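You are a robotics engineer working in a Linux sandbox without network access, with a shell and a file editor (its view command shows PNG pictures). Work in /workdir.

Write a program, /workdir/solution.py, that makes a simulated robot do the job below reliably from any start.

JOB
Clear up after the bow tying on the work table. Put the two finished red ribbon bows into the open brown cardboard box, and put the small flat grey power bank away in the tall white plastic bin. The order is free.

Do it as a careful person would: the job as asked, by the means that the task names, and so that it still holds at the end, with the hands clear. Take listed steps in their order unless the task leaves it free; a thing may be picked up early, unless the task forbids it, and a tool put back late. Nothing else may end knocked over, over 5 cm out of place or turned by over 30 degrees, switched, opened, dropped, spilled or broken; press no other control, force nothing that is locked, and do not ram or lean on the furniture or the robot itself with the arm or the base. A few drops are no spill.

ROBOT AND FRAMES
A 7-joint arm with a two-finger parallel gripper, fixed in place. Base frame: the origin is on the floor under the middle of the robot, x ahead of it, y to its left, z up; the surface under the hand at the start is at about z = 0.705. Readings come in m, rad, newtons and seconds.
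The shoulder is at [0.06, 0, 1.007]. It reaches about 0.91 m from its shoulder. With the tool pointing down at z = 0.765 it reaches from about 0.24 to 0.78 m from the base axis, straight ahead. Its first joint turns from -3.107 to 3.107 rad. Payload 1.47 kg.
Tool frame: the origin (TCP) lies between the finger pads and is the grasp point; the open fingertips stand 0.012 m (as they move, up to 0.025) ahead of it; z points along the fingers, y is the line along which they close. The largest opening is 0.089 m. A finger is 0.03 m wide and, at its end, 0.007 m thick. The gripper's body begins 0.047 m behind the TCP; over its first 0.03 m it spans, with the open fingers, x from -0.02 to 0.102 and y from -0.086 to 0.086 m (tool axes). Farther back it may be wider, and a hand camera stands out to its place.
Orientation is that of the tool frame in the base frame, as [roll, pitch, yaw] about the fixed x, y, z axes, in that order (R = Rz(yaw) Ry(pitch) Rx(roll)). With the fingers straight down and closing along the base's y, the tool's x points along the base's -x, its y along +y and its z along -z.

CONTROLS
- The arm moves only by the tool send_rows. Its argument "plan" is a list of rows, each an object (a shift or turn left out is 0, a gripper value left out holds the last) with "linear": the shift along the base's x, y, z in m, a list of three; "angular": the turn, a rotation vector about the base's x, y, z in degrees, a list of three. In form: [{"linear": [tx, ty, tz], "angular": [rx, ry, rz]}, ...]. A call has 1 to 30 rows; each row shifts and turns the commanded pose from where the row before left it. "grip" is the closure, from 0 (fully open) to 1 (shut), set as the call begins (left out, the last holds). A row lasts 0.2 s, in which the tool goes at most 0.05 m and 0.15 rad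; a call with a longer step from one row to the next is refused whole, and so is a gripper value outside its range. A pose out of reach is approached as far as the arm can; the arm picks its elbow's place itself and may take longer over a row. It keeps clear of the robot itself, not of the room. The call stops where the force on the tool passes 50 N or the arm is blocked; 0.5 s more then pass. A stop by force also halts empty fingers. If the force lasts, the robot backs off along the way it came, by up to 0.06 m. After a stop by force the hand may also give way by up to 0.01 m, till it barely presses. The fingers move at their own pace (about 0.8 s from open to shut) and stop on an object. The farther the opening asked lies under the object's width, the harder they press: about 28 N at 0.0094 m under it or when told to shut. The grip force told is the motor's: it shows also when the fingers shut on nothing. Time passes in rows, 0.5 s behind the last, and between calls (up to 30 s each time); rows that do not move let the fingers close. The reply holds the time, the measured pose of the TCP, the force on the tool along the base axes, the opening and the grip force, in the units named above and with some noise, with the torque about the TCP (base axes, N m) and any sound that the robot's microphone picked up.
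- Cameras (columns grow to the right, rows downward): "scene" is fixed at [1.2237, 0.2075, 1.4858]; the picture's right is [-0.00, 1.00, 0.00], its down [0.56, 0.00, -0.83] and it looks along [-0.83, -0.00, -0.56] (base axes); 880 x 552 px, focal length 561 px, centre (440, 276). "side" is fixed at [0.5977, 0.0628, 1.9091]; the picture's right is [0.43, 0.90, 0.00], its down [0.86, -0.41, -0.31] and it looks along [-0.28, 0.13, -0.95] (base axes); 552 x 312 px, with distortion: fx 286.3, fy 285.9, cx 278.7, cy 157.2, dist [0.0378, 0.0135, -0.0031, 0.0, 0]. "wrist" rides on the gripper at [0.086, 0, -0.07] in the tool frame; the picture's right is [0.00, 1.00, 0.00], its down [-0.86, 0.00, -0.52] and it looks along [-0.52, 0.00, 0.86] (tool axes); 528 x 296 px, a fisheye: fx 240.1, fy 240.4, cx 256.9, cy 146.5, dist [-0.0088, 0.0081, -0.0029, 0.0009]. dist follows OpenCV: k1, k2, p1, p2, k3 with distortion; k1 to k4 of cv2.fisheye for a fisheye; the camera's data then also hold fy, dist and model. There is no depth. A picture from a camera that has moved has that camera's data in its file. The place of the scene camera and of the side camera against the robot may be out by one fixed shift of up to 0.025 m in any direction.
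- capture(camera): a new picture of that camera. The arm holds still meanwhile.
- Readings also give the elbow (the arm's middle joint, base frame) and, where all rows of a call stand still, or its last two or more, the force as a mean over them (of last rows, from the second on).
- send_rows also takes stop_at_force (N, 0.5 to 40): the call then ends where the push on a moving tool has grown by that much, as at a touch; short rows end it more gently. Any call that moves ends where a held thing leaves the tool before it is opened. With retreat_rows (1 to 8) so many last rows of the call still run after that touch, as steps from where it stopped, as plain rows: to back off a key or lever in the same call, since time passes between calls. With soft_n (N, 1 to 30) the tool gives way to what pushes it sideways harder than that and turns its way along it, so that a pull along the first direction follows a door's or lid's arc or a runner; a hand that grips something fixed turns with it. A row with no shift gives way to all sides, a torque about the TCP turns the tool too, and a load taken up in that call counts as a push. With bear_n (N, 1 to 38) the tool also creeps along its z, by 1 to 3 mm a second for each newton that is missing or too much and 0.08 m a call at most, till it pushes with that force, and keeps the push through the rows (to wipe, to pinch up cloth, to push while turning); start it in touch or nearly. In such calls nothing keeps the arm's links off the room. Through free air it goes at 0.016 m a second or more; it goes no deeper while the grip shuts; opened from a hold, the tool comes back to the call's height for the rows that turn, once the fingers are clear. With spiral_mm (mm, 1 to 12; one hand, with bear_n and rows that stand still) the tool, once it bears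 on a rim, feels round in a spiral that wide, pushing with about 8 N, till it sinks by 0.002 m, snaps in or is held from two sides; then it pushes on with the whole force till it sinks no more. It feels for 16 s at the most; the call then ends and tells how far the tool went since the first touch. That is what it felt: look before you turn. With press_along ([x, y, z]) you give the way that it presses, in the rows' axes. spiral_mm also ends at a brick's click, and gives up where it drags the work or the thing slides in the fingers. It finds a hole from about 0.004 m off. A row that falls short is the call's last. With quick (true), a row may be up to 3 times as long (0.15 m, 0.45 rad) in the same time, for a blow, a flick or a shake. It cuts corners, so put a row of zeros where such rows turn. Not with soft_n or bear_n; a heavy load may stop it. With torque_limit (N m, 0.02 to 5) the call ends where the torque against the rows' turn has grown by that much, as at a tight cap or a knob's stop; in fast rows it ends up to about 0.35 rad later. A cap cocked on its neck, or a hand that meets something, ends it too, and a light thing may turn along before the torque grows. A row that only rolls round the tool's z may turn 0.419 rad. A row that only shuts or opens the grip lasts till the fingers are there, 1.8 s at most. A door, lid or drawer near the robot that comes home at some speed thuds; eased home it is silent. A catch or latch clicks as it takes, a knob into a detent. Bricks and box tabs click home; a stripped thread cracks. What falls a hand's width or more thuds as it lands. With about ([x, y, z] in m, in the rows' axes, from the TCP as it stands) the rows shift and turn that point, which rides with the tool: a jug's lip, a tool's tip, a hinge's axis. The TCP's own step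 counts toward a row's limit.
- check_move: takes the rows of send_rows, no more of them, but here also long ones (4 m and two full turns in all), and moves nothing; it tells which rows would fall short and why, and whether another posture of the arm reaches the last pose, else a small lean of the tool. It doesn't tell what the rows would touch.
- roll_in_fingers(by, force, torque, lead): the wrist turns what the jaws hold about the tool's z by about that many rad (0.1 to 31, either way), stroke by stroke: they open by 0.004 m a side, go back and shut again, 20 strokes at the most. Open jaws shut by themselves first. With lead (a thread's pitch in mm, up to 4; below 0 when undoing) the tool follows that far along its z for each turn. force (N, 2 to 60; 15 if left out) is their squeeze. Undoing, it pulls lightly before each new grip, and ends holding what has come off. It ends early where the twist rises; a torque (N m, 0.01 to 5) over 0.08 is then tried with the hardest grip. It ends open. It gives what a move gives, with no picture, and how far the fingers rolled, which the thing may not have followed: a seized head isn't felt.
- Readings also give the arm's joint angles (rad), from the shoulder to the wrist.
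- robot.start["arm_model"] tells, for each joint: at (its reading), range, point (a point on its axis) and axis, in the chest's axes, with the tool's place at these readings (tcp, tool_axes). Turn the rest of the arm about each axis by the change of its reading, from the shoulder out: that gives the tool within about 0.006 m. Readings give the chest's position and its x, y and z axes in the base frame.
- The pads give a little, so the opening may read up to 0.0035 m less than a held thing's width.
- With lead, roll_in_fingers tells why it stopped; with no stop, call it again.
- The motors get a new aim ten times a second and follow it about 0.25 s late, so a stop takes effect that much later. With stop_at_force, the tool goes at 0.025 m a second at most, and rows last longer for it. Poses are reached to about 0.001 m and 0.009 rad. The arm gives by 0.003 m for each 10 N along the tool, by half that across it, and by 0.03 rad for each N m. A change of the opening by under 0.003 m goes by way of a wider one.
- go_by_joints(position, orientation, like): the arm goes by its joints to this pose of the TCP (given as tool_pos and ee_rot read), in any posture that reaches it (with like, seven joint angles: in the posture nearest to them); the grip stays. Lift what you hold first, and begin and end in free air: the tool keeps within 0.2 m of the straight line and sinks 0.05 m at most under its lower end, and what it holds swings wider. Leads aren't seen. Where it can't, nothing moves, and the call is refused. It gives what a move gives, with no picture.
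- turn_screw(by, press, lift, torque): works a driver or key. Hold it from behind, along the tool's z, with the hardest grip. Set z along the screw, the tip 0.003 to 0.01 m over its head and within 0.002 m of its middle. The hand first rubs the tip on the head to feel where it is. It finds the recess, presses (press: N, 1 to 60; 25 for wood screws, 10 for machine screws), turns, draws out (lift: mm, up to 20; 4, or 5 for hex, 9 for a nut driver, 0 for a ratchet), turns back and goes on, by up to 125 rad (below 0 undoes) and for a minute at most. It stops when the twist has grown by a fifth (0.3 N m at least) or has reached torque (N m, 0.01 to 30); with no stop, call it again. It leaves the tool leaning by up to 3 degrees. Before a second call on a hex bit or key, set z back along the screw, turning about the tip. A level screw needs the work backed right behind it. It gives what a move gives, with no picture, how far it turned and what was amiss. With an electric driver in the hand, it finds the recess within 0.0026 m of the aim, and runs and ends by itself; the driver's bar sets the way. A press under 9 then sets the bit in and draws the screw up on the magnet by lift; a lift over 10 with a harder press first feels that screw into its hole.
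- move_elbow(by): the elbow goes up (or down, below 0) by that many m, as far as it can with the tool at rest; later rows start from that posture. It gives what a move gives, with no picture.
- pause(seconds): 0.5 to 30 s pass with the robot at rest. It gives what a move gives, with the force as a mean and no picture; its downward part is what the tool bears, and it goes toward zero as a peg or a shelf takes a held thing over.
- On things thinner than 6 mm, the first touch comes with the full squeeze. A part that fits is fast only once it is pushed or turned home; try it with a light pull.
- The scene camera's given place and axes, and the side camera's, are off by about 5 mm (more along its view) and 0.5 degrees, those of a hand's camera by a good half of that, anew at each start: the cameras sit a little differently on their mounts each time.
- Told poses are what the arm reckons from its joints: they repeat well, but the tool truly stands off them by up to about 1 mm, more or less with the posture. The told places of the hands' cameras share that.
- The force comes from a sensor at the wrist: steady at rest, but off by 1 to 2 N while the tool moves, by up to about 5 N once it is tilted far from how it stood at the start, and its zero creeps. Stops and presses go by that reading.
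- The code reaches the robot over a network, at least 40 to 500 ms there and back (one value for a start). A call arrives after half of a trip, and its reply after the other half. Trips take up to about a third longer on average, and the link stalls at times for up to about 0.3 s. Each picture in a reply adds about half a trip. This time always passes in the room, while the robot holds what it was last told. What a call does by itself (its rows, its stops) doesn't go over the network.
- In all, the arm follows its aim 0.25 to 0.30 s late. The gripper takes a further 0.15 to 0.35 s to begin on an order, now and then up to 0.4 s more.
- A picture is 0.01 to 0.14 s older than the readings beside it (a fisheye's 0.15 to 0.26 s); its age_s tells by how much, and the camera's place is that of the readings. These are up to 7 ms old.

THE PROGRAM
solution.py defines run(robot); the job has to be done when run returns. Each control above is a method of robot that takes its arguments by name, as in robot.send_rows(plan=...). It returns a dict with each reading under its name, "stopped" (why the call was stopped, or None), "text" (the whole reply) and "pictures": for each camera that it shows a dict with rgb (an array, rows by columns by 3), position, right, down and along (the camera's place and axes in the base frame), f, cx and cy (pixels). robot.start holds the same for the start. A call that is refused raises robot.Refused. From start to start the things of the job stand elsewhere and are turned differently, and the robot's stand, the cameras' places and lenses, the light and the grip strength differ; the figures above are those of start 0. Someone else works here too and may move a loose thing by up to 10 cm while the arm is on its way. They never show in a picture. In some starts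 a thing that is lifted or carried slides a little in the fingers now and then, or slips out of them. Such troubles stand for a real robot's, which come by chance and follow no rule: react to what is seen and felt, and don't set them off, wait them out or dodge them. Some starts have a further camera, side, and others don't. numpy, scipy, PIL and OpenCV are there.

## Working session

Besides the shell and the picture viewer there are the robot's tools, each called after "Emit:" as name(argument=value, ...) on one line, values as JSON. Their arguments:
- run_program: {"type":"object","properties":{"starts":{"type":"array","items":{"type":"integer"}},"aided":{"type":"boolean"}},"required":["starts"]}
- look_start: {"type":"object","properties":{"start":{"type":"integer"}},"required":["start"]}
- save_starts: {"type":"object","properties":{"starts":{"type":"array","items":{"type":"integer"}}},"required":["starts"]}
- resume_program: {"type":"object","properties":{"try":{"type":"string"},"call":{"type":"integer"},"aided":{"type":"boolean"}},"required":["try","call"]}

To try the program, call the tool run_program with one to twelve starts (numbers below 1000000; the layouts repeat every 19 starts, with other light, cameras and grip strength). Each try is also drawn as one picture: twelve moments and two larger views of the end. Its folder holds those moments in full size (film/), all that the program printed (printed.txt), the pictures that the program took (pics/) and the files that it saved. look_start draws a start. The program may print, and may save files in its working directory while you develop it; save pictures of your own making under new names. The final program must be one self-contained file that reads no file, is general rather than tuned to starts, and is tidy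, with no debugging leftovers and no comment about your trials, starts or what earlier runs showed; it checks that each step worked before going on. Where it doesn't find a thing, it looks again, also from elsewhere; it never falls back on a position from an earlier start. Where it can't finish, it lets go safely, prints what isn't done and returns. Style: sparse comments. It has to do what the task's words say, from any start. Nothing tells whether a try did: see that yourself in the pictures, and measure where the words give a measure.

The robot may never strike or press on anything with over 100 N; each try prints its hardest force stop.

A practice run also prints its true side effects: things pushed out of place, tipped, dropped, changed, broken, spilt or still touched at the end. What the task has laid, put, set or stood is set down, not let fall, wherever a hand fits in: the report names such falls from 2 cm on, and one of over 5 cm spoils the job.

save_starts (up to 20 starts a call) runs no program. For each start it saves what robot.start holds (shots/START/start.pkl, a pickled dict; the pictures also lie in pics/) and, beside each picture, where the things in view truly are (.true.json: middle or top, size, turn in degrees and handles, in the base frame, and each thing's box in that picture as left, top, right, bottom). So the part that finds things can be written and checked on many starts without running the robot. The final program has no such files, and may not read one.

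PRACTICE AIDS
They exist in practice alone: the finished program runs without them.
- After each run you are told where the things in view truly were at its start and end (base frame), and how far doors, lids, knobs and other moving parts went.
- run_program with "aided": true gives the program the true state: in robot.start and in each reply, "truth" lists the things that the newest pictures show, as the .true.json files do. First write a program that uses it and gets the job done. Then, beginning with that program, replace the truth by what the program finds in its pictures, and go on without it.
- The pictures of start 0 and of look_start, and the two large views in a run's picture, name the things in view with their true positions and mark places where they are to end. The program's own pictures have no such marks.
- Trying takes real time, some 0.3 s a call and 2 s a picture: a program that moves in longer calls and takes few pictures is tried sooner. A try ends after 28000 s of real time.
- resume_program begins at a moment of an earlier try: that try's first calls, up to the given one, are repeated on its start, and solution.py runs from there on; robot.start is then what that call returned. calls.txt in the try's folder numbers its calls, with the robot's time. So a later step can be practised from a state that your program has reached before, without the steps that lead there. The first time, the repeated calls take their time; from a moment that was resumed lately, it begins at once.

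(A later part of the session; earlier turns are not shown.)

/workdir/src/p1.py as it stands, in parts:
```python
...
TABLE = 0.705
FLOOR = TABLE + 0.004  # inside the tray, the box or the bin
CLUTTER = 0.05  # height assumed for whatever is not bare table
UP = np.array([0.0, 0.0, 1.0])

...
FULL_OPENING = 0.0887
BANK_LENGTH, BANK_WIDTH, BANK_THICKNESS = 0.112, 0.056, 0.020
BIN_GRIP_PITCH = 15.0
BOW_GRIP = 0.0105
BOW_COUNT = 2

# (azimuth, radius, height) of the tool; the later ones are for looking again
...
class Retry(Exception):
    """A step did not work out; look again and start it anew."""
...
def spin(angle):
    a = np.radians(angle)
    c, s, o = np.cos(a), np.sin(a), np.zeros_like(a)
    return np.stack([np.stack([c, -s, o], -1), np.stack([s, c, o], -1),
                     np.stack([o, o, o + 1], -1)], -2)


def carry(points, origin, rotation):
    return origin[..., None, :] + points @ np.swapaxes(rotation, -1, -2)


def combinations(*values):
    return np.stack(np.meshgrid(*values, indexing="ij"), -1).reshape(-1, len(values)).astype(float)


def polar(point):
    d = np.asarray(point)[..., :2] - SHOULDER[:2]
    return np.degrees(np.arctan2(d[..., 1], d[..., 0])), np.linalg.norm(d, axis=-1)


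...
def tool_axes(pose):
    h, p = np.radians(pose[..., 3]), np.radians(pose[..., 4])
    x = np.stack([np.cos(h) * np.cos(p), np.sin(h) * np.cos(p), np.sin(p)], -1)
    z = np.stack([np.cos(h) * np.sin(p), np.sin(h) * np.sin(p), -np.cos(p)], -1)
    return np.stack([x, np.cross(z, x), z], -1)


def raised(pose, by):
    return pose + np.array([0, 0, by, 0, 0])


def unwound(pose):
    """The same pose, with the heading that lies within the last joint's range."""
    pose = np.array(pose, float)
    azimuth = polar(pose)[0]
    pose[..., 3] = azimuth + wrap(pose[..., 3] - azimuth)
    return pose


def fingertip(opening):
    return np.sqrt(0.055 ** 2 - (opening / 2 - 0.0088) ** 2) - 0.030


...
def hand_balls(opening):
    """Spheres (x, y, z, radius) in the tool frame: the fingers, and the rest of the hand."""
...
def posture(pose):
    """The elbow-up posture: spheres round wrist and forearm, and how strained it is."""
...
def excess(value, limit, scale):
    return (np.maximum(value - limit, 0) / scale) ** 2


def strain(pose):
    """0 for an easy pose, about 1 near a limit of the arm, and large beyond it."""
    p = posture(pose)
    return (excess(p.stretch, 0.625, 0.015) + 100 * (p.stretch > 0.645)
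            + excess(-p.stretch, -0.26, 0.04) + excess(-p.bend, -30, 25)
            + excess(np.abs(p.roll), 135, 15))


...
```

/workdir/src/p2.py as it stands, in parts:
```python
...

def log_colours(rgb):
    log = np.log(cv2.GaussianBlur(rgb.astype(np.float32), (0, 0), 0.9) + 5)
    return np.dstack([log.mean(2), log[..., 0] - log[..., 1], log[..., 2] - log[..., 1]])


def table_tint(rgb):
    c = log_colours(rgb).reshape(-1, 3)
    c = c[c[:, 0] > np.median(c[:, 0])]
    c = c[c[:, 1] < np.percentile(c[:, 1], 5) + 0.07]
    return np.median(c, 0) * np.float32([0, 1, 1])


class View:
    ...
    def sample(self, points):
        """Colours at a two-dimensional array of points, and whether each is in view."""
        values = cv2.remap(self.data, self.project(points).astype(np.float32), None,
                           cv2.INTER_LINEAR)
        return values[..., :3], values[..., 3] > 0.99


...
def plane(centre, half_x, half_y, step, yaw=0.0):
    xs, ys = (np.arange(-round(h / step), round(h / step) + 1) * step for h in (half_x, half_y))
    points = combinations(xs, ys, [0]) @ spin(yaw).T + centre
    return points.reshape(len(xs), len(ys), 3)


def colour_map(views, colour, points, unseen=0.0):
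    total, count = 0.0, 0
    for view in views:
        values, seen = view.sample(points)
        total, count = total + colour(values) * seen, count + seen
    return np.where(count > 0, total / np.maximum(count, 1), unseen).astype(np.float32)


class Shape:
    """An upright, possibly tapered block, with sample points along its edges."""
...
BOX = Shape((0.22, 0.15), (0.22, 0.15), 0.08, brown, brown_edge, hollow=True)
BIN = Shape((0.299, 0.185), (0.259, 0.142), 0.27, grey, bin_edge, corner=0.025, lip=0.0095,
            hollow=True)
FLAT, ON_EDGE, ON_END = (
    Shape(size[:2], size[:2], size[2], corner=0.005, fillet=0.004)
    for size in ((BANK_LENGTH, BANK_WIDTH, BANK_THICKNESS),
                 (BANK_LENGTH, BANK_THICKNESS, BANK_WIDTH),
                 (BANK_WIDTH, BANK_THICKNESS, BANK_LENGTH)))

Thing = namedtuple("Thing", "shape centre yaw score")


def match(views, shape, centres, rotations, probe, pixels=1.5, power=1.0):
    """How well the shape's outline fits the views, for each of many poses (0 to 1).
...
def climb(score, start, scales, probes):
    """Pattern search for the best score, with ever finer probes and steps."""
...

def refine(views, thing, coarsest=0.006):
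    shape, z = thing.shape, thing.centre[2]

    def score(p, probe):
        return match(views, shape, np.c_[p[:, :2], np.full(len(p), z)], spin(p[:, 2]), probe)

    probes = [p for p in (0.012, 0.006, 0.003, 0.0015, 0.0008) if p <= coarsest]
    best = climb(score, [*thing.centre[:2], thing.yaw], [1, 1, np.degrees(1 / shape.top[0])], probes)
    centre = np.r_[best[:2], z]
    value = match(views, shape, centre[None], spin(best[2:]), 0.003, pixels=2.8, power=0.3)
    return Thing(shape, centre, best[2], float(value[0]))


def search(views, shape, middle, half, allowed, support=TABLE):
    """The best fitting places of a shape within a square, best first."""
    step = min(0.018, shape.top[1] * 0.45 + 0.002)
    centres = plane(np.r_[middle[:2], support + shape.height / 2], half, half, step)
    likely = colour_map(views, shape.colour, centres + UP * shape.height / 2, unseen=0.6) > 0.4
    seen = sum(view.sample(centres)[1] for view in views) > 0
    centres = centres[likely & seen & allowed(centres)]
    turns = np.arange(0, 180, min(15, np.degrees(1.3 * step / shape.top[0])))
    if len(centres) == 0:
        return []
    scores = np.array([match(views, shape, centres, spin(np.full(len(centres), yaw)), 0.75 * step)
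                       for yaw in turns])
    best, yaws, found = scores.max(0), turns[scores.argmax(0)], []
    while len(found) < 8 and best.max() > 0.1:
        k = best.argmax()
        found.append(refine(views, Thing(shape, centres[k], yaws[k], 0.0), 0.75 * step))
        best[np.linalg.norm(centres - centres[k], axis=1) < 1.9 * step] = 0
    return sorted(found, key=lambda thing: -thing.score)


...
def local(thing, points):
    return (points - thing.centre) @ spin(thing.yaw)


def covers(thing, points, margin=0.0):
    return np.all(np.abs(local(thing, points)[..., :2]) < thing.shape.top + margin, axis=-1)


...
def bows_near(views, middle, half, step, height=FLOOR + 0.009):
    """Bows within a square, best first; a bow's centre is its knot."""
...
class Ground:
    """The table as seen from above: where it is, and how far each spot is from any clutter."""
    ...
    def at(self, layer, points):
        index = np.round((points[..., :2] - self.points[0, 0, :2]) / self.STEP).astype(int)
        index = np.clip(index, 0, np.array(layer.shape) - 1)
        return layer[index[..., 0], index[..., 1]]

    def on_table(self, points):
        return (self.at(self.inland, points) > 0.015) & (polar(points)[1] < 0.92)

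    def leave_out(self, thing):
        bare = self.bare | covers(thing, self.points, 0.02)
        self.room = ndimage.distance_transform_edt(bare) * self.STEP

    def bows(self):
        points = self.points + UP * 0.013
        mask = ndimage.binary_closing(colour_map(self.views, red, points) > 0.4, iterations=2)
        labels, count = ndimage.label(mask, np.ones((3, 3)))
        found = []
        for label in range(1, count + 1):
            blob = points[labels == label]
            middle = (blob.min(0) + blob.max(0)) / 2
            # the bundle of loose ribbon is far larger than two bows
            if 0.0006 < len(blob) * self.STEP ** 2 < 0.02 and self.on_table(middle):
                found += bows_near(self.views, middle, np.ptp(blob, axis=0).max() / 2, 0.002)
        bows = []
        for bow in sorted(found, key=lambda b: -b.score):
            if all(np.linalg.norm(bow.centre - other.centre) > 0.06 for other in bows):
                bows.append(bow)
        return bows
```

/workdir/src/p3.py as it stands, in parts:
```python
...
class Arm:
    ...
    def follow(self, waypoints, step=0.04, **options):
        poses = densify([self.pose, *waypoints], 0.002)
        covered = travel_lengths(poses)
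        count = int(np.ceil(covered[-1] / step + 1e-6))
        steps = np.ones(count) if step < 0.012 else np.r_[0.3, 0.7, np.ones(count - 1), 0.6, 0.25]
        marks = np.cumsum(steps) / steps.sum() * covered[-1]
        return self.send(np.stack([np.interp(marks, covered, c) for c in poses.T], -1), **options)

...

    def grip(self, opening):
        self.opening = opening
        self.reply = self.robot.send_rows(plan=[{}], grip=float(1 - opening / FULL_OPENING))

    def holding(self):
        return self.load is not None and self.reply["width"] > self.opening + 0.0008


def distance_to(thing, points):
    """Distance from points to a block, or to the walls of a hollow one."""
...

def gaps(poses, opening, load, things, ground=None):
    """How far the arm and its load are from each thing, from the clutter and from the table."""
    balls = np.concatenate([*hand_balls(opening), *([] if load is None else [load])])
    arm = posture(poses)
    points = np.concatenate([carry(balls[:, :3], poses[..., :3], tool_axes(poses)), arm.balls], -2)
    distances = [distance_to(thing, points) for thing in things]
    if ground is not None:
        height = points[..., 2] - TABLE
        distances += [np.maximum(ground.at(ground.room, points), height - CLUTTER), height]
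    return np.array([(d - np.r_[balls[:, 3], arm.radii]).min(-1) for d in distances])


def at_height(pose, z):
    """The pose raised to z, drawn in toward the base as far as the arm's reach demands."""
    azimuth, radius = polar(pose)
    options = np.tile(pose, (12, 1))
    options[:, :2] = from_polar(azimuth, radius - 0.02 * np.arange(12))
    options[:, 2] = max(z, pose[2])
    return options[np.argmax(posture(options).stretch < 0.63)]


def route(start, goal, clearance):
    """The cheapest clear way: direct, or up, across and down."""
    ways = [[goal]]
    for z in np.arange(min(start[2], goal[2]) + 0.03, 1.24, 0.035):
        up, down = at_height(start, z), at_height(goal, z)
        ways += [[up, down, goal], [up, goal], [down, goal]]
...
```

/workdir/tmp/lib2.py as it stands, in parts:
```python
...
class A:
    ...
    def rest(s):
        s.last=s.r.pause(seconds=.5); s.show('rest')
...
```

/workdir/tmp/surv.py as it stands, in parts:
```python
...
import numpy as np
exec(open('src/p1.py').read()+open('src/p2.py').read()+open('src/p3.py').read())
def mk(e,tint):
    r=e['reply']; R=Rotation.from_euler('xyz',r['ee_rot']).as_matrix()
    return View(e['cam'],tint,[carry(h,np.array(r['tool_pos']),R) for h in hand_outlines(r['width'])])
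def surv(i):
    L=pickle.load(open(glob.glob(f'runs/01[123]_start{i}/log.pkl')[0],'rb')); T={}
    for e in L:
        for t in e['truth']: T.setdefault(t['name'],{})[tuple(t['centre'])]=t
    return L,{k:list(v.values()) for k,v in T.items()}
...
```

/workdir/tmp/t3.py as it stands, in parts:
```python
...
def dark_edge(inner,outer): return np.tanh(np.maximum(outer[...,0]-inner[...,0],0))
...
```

View /workdir/tmp/a.png

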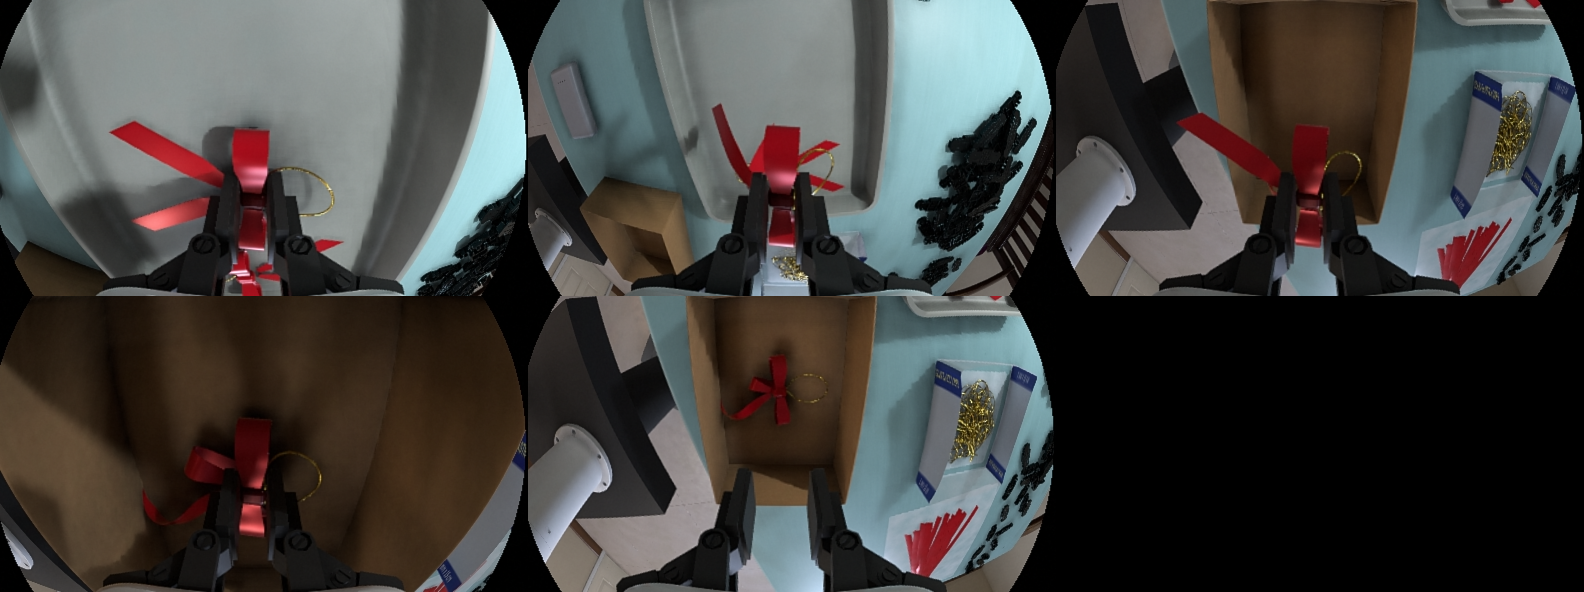

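```bash
cd /workdir && python - <<'EOF'
s=open('src/p2.py').read()
s=s.replace('''def log_colours(rgb):''','''def dark_edge(inner, outer):
    return np.tanh(np.maximum(outer[..., 0] - inner[..., 0], 0))


def log_colours(rgb):''')
s=s.replace('''
Thing = namedtuple(''','''FINGER = Shape((0.03, 0.007), (0.03, 0.007), 0.04, lambda c: np.ones(c.shape[:-1]), dark_edge)

Thing = namedtuple(''')
s=s.replace('''def refine(views, thing, coarsest=0.006):
    shape, z = thing.shape, thing.centre[2]
''','''def mount_error(shots):
    """How far off the camera sees the open fingers, in the tool frame: its mounting error."""
    def score(errors, probe):
        total = 0.0
        for (view, position, axes), side in itertools.product(shots, (-1, 1)):
            centres = carry(errors + [0, side * (FULL_OPENING / 2 + 0.0035), -0.009], position, axes)
            total += match([view], FINGER, centres, np.tile(axes, (len(errors), 1, 1)), probe, 1.0)
        return total

    return np.clip(climb(score, np.zeros(3), np.ones(3), (0.006, 0.003, 0.0015, 0.0006)), -0.012, 0.012)


def refine(views, thing, coarsest=0.006):
    shape, z = thing.shape, thing.centre[2]
''')
s=s.replace('''def search(views''','''def best_of(things):
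    return max(things, key=lambda thing: thing.score)


def polish(views, thing):
    """Refines from several nearby starts, since an edge and its neighbour are easily confused."""
    thing = refine(views, thing, 0.012)
    offsets = combinations([-0.007, 0, 0.007], [-0.007, 0, 0.007], [0]) @ spin(thing.yaw).T
    return best_of(refine(views, thing._replace(centre=thing.centre + d), 0.003) for d in offsets)


def search(views''')
a=s.index('    def bows(self):')
s=s[:a]+'''    def bows(self, box):
        """The bows that lie outside the box."""
        points = self.points + UP * 0.013
        mask = ndimage.binary_closing(colour_map(self.views, red, points) > 0.4, iterations=2)
        labels, count = ndimage.label(mask, np.ones((3, 3)))
        found = []
        for label in range(1, count + 1):
            blob = points[labels == label]
            middle = (blob.min(0) + blob.max(0)) / 2
            # the bundle of loose ribbon is far larger than two bows
            if 0.25 < len(blob) * self.STEP ** 2 / BOW_AREA < 4 and self.on_table(middle):
                found += bows_near(self.views, middle, np.ptp(blob, axis=0).max() / 2, 0.002)
        bows = []
        for bow in sorted(found, key=lambda b: -b.score):
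            if all(np.linalg.norm(bow.centre - other.centre) > 0.06 for other in bows):
                bows.append(bow)
        return [bow for bow in bows if not (box and covers(box, bow.centre))]


def red_in_box(views, box):
    """Ribbon on each half of the box's floor, in bows."""
    points = plane(np.r_[box.centre[:2], FLOOR + 0.012], *(BOX.top - 0.002), 0.002, box.yaw)
    redness = np.max([colour_map([view], red, points) for view in views], 0) > 0.4
    return np.array([half.sum() for half in np.array_split(redness, 2)]) * 0.002 ** 2 / BOW_AREA


class BinFloor:
    """What lies in the bin, mapped in the bin's own frame."""

    STEP, HALF = 0.002, np.array([0.124, 0.066])

    def __init__(self, view, bin_):
        points = plane(np.r_[bin_.centre[:2], FLOOR], *self.HALF, self.STEP, bin_.yaw)
        light = view.sample(points)[0][..., 0]
        self.light = light - np.median(light)
        bulky = ndimage.binary_opening(self.light < -0.6, iterations=4)
        thin = ndimage.grey_closing(light, 9) - light > 0.18
        footprint = np.round(np.array([BANK_WIDTH, BANK_THICKNESS]) / self.STEP).astype(int) - 1
        self.toll = 0.0
        for mask, margin, weight in ((bulky, 0.012, 60), (thin, 0.006, 5)):
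            free = ndimage.distance_transform_edt(~mask) * self.STEP if mask.any() else mask + 1.0
            nearest = ndimage.minimum_filter(free, footprint)
            self.toll = self.toll + weight * excess(-nearest, -margin, margin)

    def toll_at(self, spots):
        """The cost of standing the bank on these spots."""
        return self.toll[tuple(np.round((spots + self.HALF) / self.STEP).astype(int).T)]

    def change(self, other):
        """The area that looks different in the other map, whichever way round that was made."""
        areas = []
        for light in (other.light, other.light[::-1, ::-1]):
            low, high = ndimage.minimum_filter(light, 7), ndimage.maximum_filter(light, 7)
            differs = (self.light > high + 0.12) | (self.light < low - 0.12)
            areas.append(differs.sum() * self.STEP ** 2)
        return min(areas)
'''
open('src/p2.py','w').write(s)

s=open('src/p1.py').read()
s=s.replace('''BIN_GRIP_PITCH = 15.0
BOW_GRIP = 0.0105
BOW_COUNT = 2
''','''BOW_COUNT, BOW_AREA = 2, 0.005
LOOK_DOWN = 31.0  # the pitch at which the wrist camera looks straight down
''')
open('src/p1.py','w').write(s)

s=open('src/p3.py').read()
s=s.replace("np.ones(count - 1), 0.6, 0.25]","np.ones(count - 1), 0.6, 0.25, 0]")
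a=s.index('def gaps('); b=s.index('def at_height')
s=s[:a]+'''def gaps(poses, opening, load, things, ground=None):
    """How far the arm and its load are from each thing, from the clutter and from the table."""
    fingers, body = hand_balls(opening)
    tips = fingers if load is None else np.concatenate([fingers, load.balls])
    balls, arm = np.concatenate([tips, body]), posture(poses)
    points = np.concatenate([carry(balls[:, :3], poses[..., :3], tool_axes(poses)), arm.balls], -2)
    radii = np.r_[balls[:, 3], arm.radii]
    height = points[..., 2] - TABLE
    distances = [distance_to(thing, points) - radii for thing in things if thing]
    distances.append((height - radii)[..., len(tips):])
    if ground:
        distances.append(np.maximum(ground.at(ground.room, points), height - CLUTTER) - radii)
    return np.array([d.min(-1) for d in distances])


def discomfort(poses, lifts, wanted, *situation):
    """A cost for lacking the wanted clearance, or ease, at poses and straight above them."""
    costs = []
    for lift in lifts:
        room = gaps(raised(poses, lift), *situation)
        costs.append(np.sum(8 * excess(-room, -wanted, wanted) + IMPOSSIBLE * (room < 0.004), 0)
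                     + strain(raised(poses, lift)))
    return np.max(costs, 0)


'''+s[b:]
s=s.replace('''    def grip(self, opening):''','''    def touch_down(self, pose, lead):
        """Lowers the load from above the pose until it is felt to rest."""
        if self.follow([raised(pose, lead)], step=0.005, stop_at_force=5):
            self.follow([raised(pose, -0.012)], step=0.0015, stop_at_force=2.5)
        if not self.holding():
            raise Retry("it slipped out of the fingers")
        return bool(self.reply["stopped"])

    def grip(self, opening):''')
open('src/p3.py','w').write(s)
s=open('src/p1.py').read()
s=s.replace("100 * (p.stretch > 0.645)","IMPOSSIBLE * (p.stretch > 0.646)").replace('''UP = np.array''','''IMPOSSIBLE = 100.0  # a plan that costs this much is not carried out
UP = np.array''')
open('src/p1.py','w').write(s)
EOF
cat > src/p4.py <<'EOF'


# ---------------------------------------------------------------- planning

# turn and along are relative to the thing's long axis and centre; height is that of the tool
Grip = namedtuple("Grip", "turn pitch along height opening")
Load = namedtuple("Load", "balls corners centre")

HELD_BOW = Load(np.array([[0, 0, 0.03, 0.06]]),
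                combinations([-0.043, 0.043], [-0.008, 0.008], [0.01, 0.03]), None)
BOW_OPENINGS = (0.022, 0.018, 0.014, 0.0105)

# (pitch when the lying bank is taken, swing that stands it on end)
SWINGS = [(45, -90), (35, -90), (25, -90), (-35, 90), (-25, 90), (-15, 90), (-5, 90)]
# (pitch, along, height) for the standing bank: from a deep grip to one that reaches farthest
TOP_GRIPS = [(12, -0.003, 0.808), (18, -0.008, 0.814), (22, -0.014, 0.820)]


def grip_pose(thing, grip):
    heading = thing.yaw + grip.turn
    place = thing.centre[:2] + grip.along * spin(heading)[:2, 0]
    return unwound(np.r_[place, grip.height, heading, grip.pitch])


def held_bank(bank, pose):
    """The bank in the frame of the tool that grips it at this pose."""
    axes = tool_axes(pose)
    centre, rotation = (bank.centre - pose[:3]) @ axes, axes.T @ spin(bank.yaw)
    half = np.r_[bank.shape.top, bank.shape.height / 2] - 0.01
    balls = carry(combinations(*(np.linspace(-h, h, int(h / 0.011) + 1) for h in half)),
                  centre, rotation)
    return Load(np.c_[balls, np.full(len(balls), 0.012)],
                carry(bank.shape.corners, centre, rotation), centre)


def poses_placing(point, places, headings, pitches):
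    """Tool poses that bring a point of the tool frame to the places."""
    poses = np.c_[places, headings, pitches]
    poses[:, :3] -= tool_axes(poses) @ point
    return unwound(poses)


def plan_bow_grip(bow, support, things):
    grips = [Grip(turn, 0, 0, support + 0.029, 0.04) for turn in (0, 180)]
    poses = np.array([grip_pose(bow, grip) for grip in grips])
    costs = discomfort(poses, (0, 0.07), 0.02, 0.04, None, things)
    costs += np.abs(poses[:, 3] - polar(poses)[0]) / 180
    if costs.min() > IMPOSSIBLE:
        raise Retry("a bow lies where the hand can't get at it")
    return grips[costs.argmin()]


def plan_bow_release(box, end, tails, heading):
    """The pose for laying a bow in one end of the box, with more room on its tails' side."""
    headings = box.yaw + np.array([0, 180])
    places = box.centre + 0.052 * end * spin(box.yaw)[:, 0] - 0.009 * tails * spin(headings)[:, :, 1]
    poses = unwound(np.c_[places[:, :2], np.full(2, FLOOR + 0.033), headings, np.zeros(2)])
    return poses[np.argmin(strain(poses) + np.abs(poses[:, 3] - heading) / 180)]


def plan_stand_up(bank, things, ground):
    """A grip on the lying bank, and the pose at which it then stands on end on bare table."""
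    width = 2 * bank.shape.top[1]
    opening = width + 0.024
    spots = plane(np.r_[bank.centre[:2], TABLE + BANK_LENGTH / 2], 0.39, 0.39, 0.03).reshape(-1, 3)
    free = np.min([ground.at(ground.room, spots), ground.at(ground.inland, spots) - 0.04], 0)
    spot_costs = 4 * excess(-free, -0.07, 0.03) + 5 * np.linalg.norm(spots - bank.centre, axis=1)
    chosen = [k for k in np.argsort(spot_costs)[:90] if free[k] > 0.03]
    if not chosen:
        raise Retry("there is no free spot on the table")
    index, headings = combinations(chosen, np.arange(-180, 180, 15)).T
    spots, costs = spots[index.astype(int)], spot_costs[index.astype(int)]
    pitch, _, height = TOP_GRIPS[1]
    yaws = headings + (90 if bank.shape is FLAT else 0)
    regrips = [unwound(np.c_[spots[:, :2], np.full(len(spots), height), yaws + turn,
                             np.full(len(spots), pitch)]) for turn in (0, 180)]
    costs = costs + discomfort(np.array(regrips), (0, 0.1), 0.05, 0.05, None, things).min(0)

    options = []
    for turn, (pitch, swing) in itertools.product((0, 180), SWINGS):
        tilt = np.radians(abs(pitch))
        height = (TABLE + max(0.001, bank.shape.height - 0.04)
                  + fingertip(width) * np.cos(tilt) + 0.015 * np.sin(tilt))
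        grip = Grip(turn, pitch, 0.025 * np.sign(swing), height, opening)
        cost = discomfort(grip_pose(bank, grip), (0, 0.04, 0.08), 0.03, opening, None, things, ground)
        options.append((cost + ((pitch + swing / 2) / 20) ** 2, grip, swing))
    best = (IMPOSSIBLE, None, None)
    for cost, grip, swing in sorted(options):
        if cost + costs.min() >= best[0]:
            break
        pose = grip_pose(bank, grip)
        load = held_bank(bank, pose)
        poses = poses_placing(load.centre, spots, headings, np.full(len(spots), grip.pitch + swing))
        total = (cost + costs + np.abs(poses[:, 3] - pose[3]) / 180
                 + discomfort(poses, (0, 0.08), 0.04, opening, load, things, ground))
        if total.min() < best[0]:
            best = (total.min(), grip, poses[total.argmin()])
    if best[1] is None:
        raise Retry("there is no room to stand the power bank up")
    return best[1:]


def plan_landing(bin_, floor, load, pitch):
    """The pose at which the bank stands in the bin, its cost, and how far short it ends."""
    options = combinations(np.arange(-0.09, 0.091, 0.005), np.arange(-0.008, 0.009, 0.004),
                           [0, 180], [-5, 0, 5, 10], [0, 0.015, 0.04])
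    _, _, turn, lean, short = options.T
    feet = bin_.centre + options[:, :2] @ spin(bin_.yaw)[:, :2].T
    feet[:, 2] = FLOOR + short + BANK_WIDTH / 2 * np.abs(np.sin(np.radians(lean)))
    foot = load.centre - BANK_LENGTH / 2 * tool_axes(np.array([0, 0, 0, 0, pitch]))[2]
    poses = poses_placing(foot, feet, bin_.yaw + turn, pitch + lean)
    costs = (floor.toll_at(options[:, :2]) + (lean / 7) ** 2 + 800 * short
             + discomfort(poses, (0, 0.05), 0.018, 0.03, load, [bin_]))
    k = costs.argmin()
    return poses[k], costs[k], short[k]


def plan_top_grip(bank, things, bin_, floor):
    """The grip on the standing bank with which it is best set down in the bin."""
    options = []
    for rank, (pitch, along, height) in enumerate(TOP_GRIPS):
        grips = [Grip(turn, pitch, along, height, 0.05) for turn in (0, 180)]
        poses = np.array([grip_pose(bank, grip) for grip in grips])
        landing, cost, _ = plan_landing(bin_, floor, held_bank(bank, poses[0]), pitch)
        costs = discomfort(poses, (0, 0.1), 0.04, 0.05, None, things)
        options += zip(costs + cost + rank + np.abs(poses[:, 3] - landing[3]) / 180, grips)
    cost, grip = min(options)
    if cost > IMPOSSIBLE:
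        raise Retry("the power bank can't be taken and set down in the bin")
    return grip


def plan_descent(bin_, landing, load):
    """The clearest way from above the bin's rim to just above the landing, level by level."""
    ahead = spin(landing[3])[:, 0]
    shifts, leans = np.arange(-18, 9) * 0.01, np.arange(-4, 9) * 5.0
    lifts = np.arange(0.05, BIN.height + 0.05, 0.02)
    lift, along, lean = combinations(lifts, shifts, leans).T
    poses = landing + np.c_[along[:, None] * ahead[:2], lift, 0 * lean, lean]
    poses = poses.reshape(len(lifts), len(shifts), len(leans), 5)
    costs = discomfort(poses, (0,), 0.03, 0.03, load, [bin_])
    costs[0] += 1e4 * np.any(poses[0, ..., [0, 1, 4]].transpose(1, 2, 0) != landing[[0, 1, 4]], -1)
    # the way begins where the camera sees the rim well
    costs[-1] += (((poses[-1, ..., :3] - bin_.centre) @ ahead + 0.045) / 0.03) ** 2
    costs[-1] += ((poses[-1, ..., 4] - LOOK_DOWN) / 10) ** 2
    effort = 0.1 * np.abs(combinations([-1, 0, 1], [-1, 0, 1])).sum(1).reshape(3, 3)
    for k in range(1, len(lifts)):
        costs[k] += ndimage.grey_erosion(costs[k - 1], structure=-effort, mode="constant", cval=1e9)
    i, j = np.unravel_index(costs[-1].argmin(), costs[-1].shape)
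    way = [poses[-1, i, j]]
    for k in range(len(lifts) - 2, -1, -1):
        window = np.pad(costs[k], 1, constant_values=1e9)[i:i + 3, j:j + 3] + effort
        i, j = np.array([i, j]) + np.unravel_index(window.argmin(), (3, 3)) - 1
        way.append(poses[k, i, j])
    if discomfort(np.array(way), (0,), 0.01, 0.03, load, [bin_]).max() > IMPOSSIBLE:
        raise Retry("the hand doesn't fit into the bin")
    return way
EOF
cat > tmp/t5.py <<'EOF'
exec(open('tmp/t2.py').read().split("if __name__")[0])
exec(open('src/p4.py').read())
np.set_printoptions(precision=3,suppress=True,linewidth=200)
def setup(i):
    L,T=surv(i); tint=table_tint(L[0]['cam']['rgb']); V=[mk(e,tint) for e in L]; g=Ground(V[:2])
    th=lambda n,sh,off=0: Thing(sh,np.array(T[n][0]['centre']),T[n][0]['yaw']+off,1)
    box,bin_,bank=th('small packing box',BOX,90),th('white plastic bin',BIN),th('grey power bank',FLAT)
    g.leave_out(bank); bin_=polish(V[2:],bin_); return V,g,box,bin_,bank,BinFloor(V[2],bin_)
if __name__=='__main__':
  for i in range(int(sys.argv[1]),int(sys.argv[2])):
    V,g,box,bin_,bank,floor=setup(i); t0=time.time()
    try:
        grip,down=plan_stand_up(bank,[box,bin_],g); p=grip_pose(bank,grip); load=held_bank(bank,p); t1=time.time()
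        print(i,'grip h%.0f p%.0f'%(p[3],p[4]),(gaps(p,grip.opening,None,[box,bin_],g)*1e3).round(),'down',down,(gaps(down,grip.opening,load,[box,bin_],g)*1e3).round(),'roll %.0f %.0f'%(posture(p).roll,posture(down).roll),'%.1fs'%(t1-t0))
        st=Thing(ON_END,down[:3]+tool_axes(down)@load.centre,down[3]+90,1)
        tg=plan_top_grip(st,[box,bin_],bin_,floor); p2=grip_pose(st,tg); load=held_bank(st,p2); land,cost,short=plan_landing(bin_,floor,load,tg.pitch); way=np.array(plan_descent(bin_,land,load))
        print('    top h%.0f p%.0f'%(p2[3],p2[4]),'land',local(bin_,land[:3])[:2],land[2:],'cost %.1f short %.3f'%(cost,short),'gap %.0f %.0f'%(1e3*gaps(land,.03,load,[bin_])[0],1e3*gaps(way,.03,load,[bin_])[0].min()),'stretch %.3f'%posture(way).stretch.max(),'entry',local(bin_,way[0,:3])[0].round(3),way[0,4],'%.1fs'%(time.time()-t1))
    except Retry as e: print(i,'RETRY',e)
EOF
(python tmp/t5.py 38 48 > tmp/o1.txt 2>&1 &  python tmp/t5.py 48 57 > tmp/o2.txt 2>&1; wait); cat tmp/o1.txt tmp/o2.txt
```

```text
38 grip h90 p35 [97. 90. 45. 22.] down [  0.442   0.192   0.786  45.    -55.   ] [99. 46. 39. 40.] roll -144 -10 0.4s
    top h135 p12 land [0.037 0.   ] [ 0.812 86.655 12.   ] cost 0.8 short 0.000 gap 12 14 stretch 0.529 entry -0.043 32.0 0.4s
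39 grip h90 p-35 [145.  65.  30.  22.] down [  0.444   0.403   0.786 105.     55.   ] [141. 133.  85.  40.] roll -20 -141 0.3s
    top h15 p12 land [ 0.043 -0.   ] [ 0.812 99.    12.   ] cost 0.6 short 0.000 gap 13 15 stretch 0.624 entry 0.043 32.0 0.4s
40 grip h90 p35 [ 81. 173.  45.  22.] down [  0.362   0.252   0.786  45.    -55.   ] [154.  45.  39.  67.] roll -150 -2 0.4s
    top h135 p12 land [0.043 0.   ] [  0.812 119.655  12.   ] cost 0.6 short 0.000 gap 13 15 stretch 0.621 entry 0.043 32.0 0.4s
41 grip h90 p-35 [254.  35.  30.  22.] down [  0.394   0.373   0.786 105.     55.   ] [185. 128.  85.  37.] roll -17 -147 0.5s
    top h15 p12 land [0.038 0.   ] [ 0.814 93.31  17.   ] cost 0.8 short 0.000 gap 14 17 stretch 0.617 entry -0.042 32.0 0.4s
42 grip h90 p35 [ 96. 148.  45.  28.] down [  0.315   0.329   0.786  30.    -55.   ] [171.  54.  39.  41.] roll -152 11 0.4s
    top h120 p12 land [0.039 0.   ] [ 0.814 84.38   7.   ] cost 0.8 short 0.000 gap 14 17 stretch 0.590 entry 0.039 32.0 0.4s
43 grip h90 p35 [62. 89. 45. 22.] down [  0.365   0.239   0.786  30.    -55.   ] [70. 50. 39. 42.] roll -147 4 0.4s
    top h120 p12 land [0.032 0.   ] [ 0.812 90.345 12.   ] cost 0.4 short 0.000 gap 14 17 stretch 0.580 entry -0.038 32.0 0.4s
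44 grip h-90 p-5 [  7. 117.  48.  30.] down [  0.393   0.296   0.786 165.     85.   ] [33. 58. 32.  7.] roll 115 -152 0.2s
    top h75 p18 land [ 0.037 -0.   ] [ 0.818  3.    18.   ] cost 0.3 short 0.000 gap 15 17 stretch 0.544 entry -0.043 28.0 0.3s
45 grip h90 p35 [133.  90.  45.  22.] down [  0.315   0.189   0.786  30.    -55.   ] [111.  49.  39.  37.] roll -155 2 0.4s
    top h120 p12 land [0.032 0.   ] [ 0.812 90.    12.   ] cost 0.7 short 0.000 gap 14 17 stretch 0.505 entry -0.038 32.0 0.4s
46 grip h90 p35 [ 32. 114.  45.  24.] down [  0.365   0.249   0.786  30.    -55.   ] [106.  51.  39.  40.] roll -150 4 0.3s
    top h120 p12 land [0.032 0.   ] [ 0.812 91.655 12.   ] cost 0.7 short 0.000 gap 14 17 stretch 0.524 entry -0.038 32.0 0.4s
47 grip h90 p35 [132.  92.  45.  22.] down [  0.365   0.169   0.786  30.    -55.   ] [171.  37.  39.  41.] roll -153 -0 0.4s
    top h120 p12 land [ 0.039 -0.   ] [  0.814 110.69    7.   ] cost 0.8 short 0.000 gap 14 17 stretch 0.531 entry 0.039 32.0 0.4s
48 grip h90 p-35 [264.  71.  30.  22.] down [  0.394   0.353   0.786 105.     55.   ] [209. 137.  85.  40.] roll -17 -148 0.4s
    top h15 p12 land [ 0.032 -0.   ] [ 0.812 68.    12.   ] cost 0.4 short 0.000 gap 14 17 stretch 0.620 entry -0.038 32.0 0.4s
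49 grip h90 p25 [25. 51. 47. 27.] down [  0.392   0.272   0.786  45.    -65.   ] [73. 42. 18. 44.] roll -127 -3 0.2s
    top h135 p12 land [ 0.032 -0.   ] [ 0.812 62.    12.   ] cost 0.7 short 0.000 gap 14 17 stretch 0.562 entry -0.038 32.0 0.4s
50 grip h90 p-35 [139.  95.  30.  22.] down [  0.444   0.403   0.786 105.     55.   ] [148. 166.  85.  40.] roll -20 -141 0.3s
    top h15 p22 land [ 0.011 -0.008] [ 0.824 69.035 22.   ] cost 4.2 short 0.000 gap 7 9 stretch 0.641 entry -0.049 32.0 0.4s
51 grip h90 p35 [ 86. 156.  45.  24.] down [  0.365   0.249   0.786  30.    -55.   ] [159.  43.  39.  37.] roll -150 4 0.4s
    top h120 p12 land [0.032 0.   ] [ 0.812 88.    12.   ] cost 0.4 short 0.000 gap 14 17 stretch 0.592 entry -0.038 32.0 0.4s
52 grip h-90 p-5 [ 6. 98. 48. 30.] down [   0.424    0.213    0.786 -105.      85.   ] [67. 36. 32.  7.] roll 128 156 0.2s
    top h-15 p12 land [ 0.032 -0.   ] [ 0.812 76.345 12.   ] cost 0.7 short 0.000 gap 14 17 stretch 0.550 entry -0.038 32.0 0.4s
53 grip h90 p-35 [127.  25.  30.  22.] down [  0.414   0.373   0.786 105.     55.   ] [115. 114.  85.  44.] roll -20 -145 0.3s
    top h15 p12 land [ 0.043 -0.   ] [ 0.812 73.804 12.   ] cost 0.6 short 0.000 gap 13 15 stretch 0.613 entry 0.043 32.0 0.4s
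54 grip h90 p35 [157. 134.  45.  22.] down [  0.392   0.282   0.786  45.    -55.   ] [272.  46.  39.  37.] roll -150 -3 0.4s
    top h135 p12 land [ 0.032 -0.   ] [ 0.812 69.    12.   ] cost 0.7 short 0.000 gap 14 17 stretch 0.554 entry -0.038 32.0 0.4s
55 grip h90 p-15 [86. 33. 48. 19.] down [  0.364   0.272   0.786 150.     75.   ] [34. 85. 49. 32.] roll -30 -157 0.3s
    top h60 p12 land [ 0.032 -0.   ] [ 0.812 83.    12.   ] cost 0.4 short 0.000 gap 14 17 stretch 0.541 entry -0.038 32.0 0.4s
56 grip h90 p-35 [245.  47.  30.  22.] down [  0.444   0.353   0.786 105.     55.   ] [170.  98.  85.  40.] roll -20 -144 0.5s
    top h15 p12 land [0.032 0.   ] [ 0.812 91.    12.   ] cost 0.7 short 0.000 gap 14 17 stretch 0.630 entry -0.038 32.0 0.4s
```

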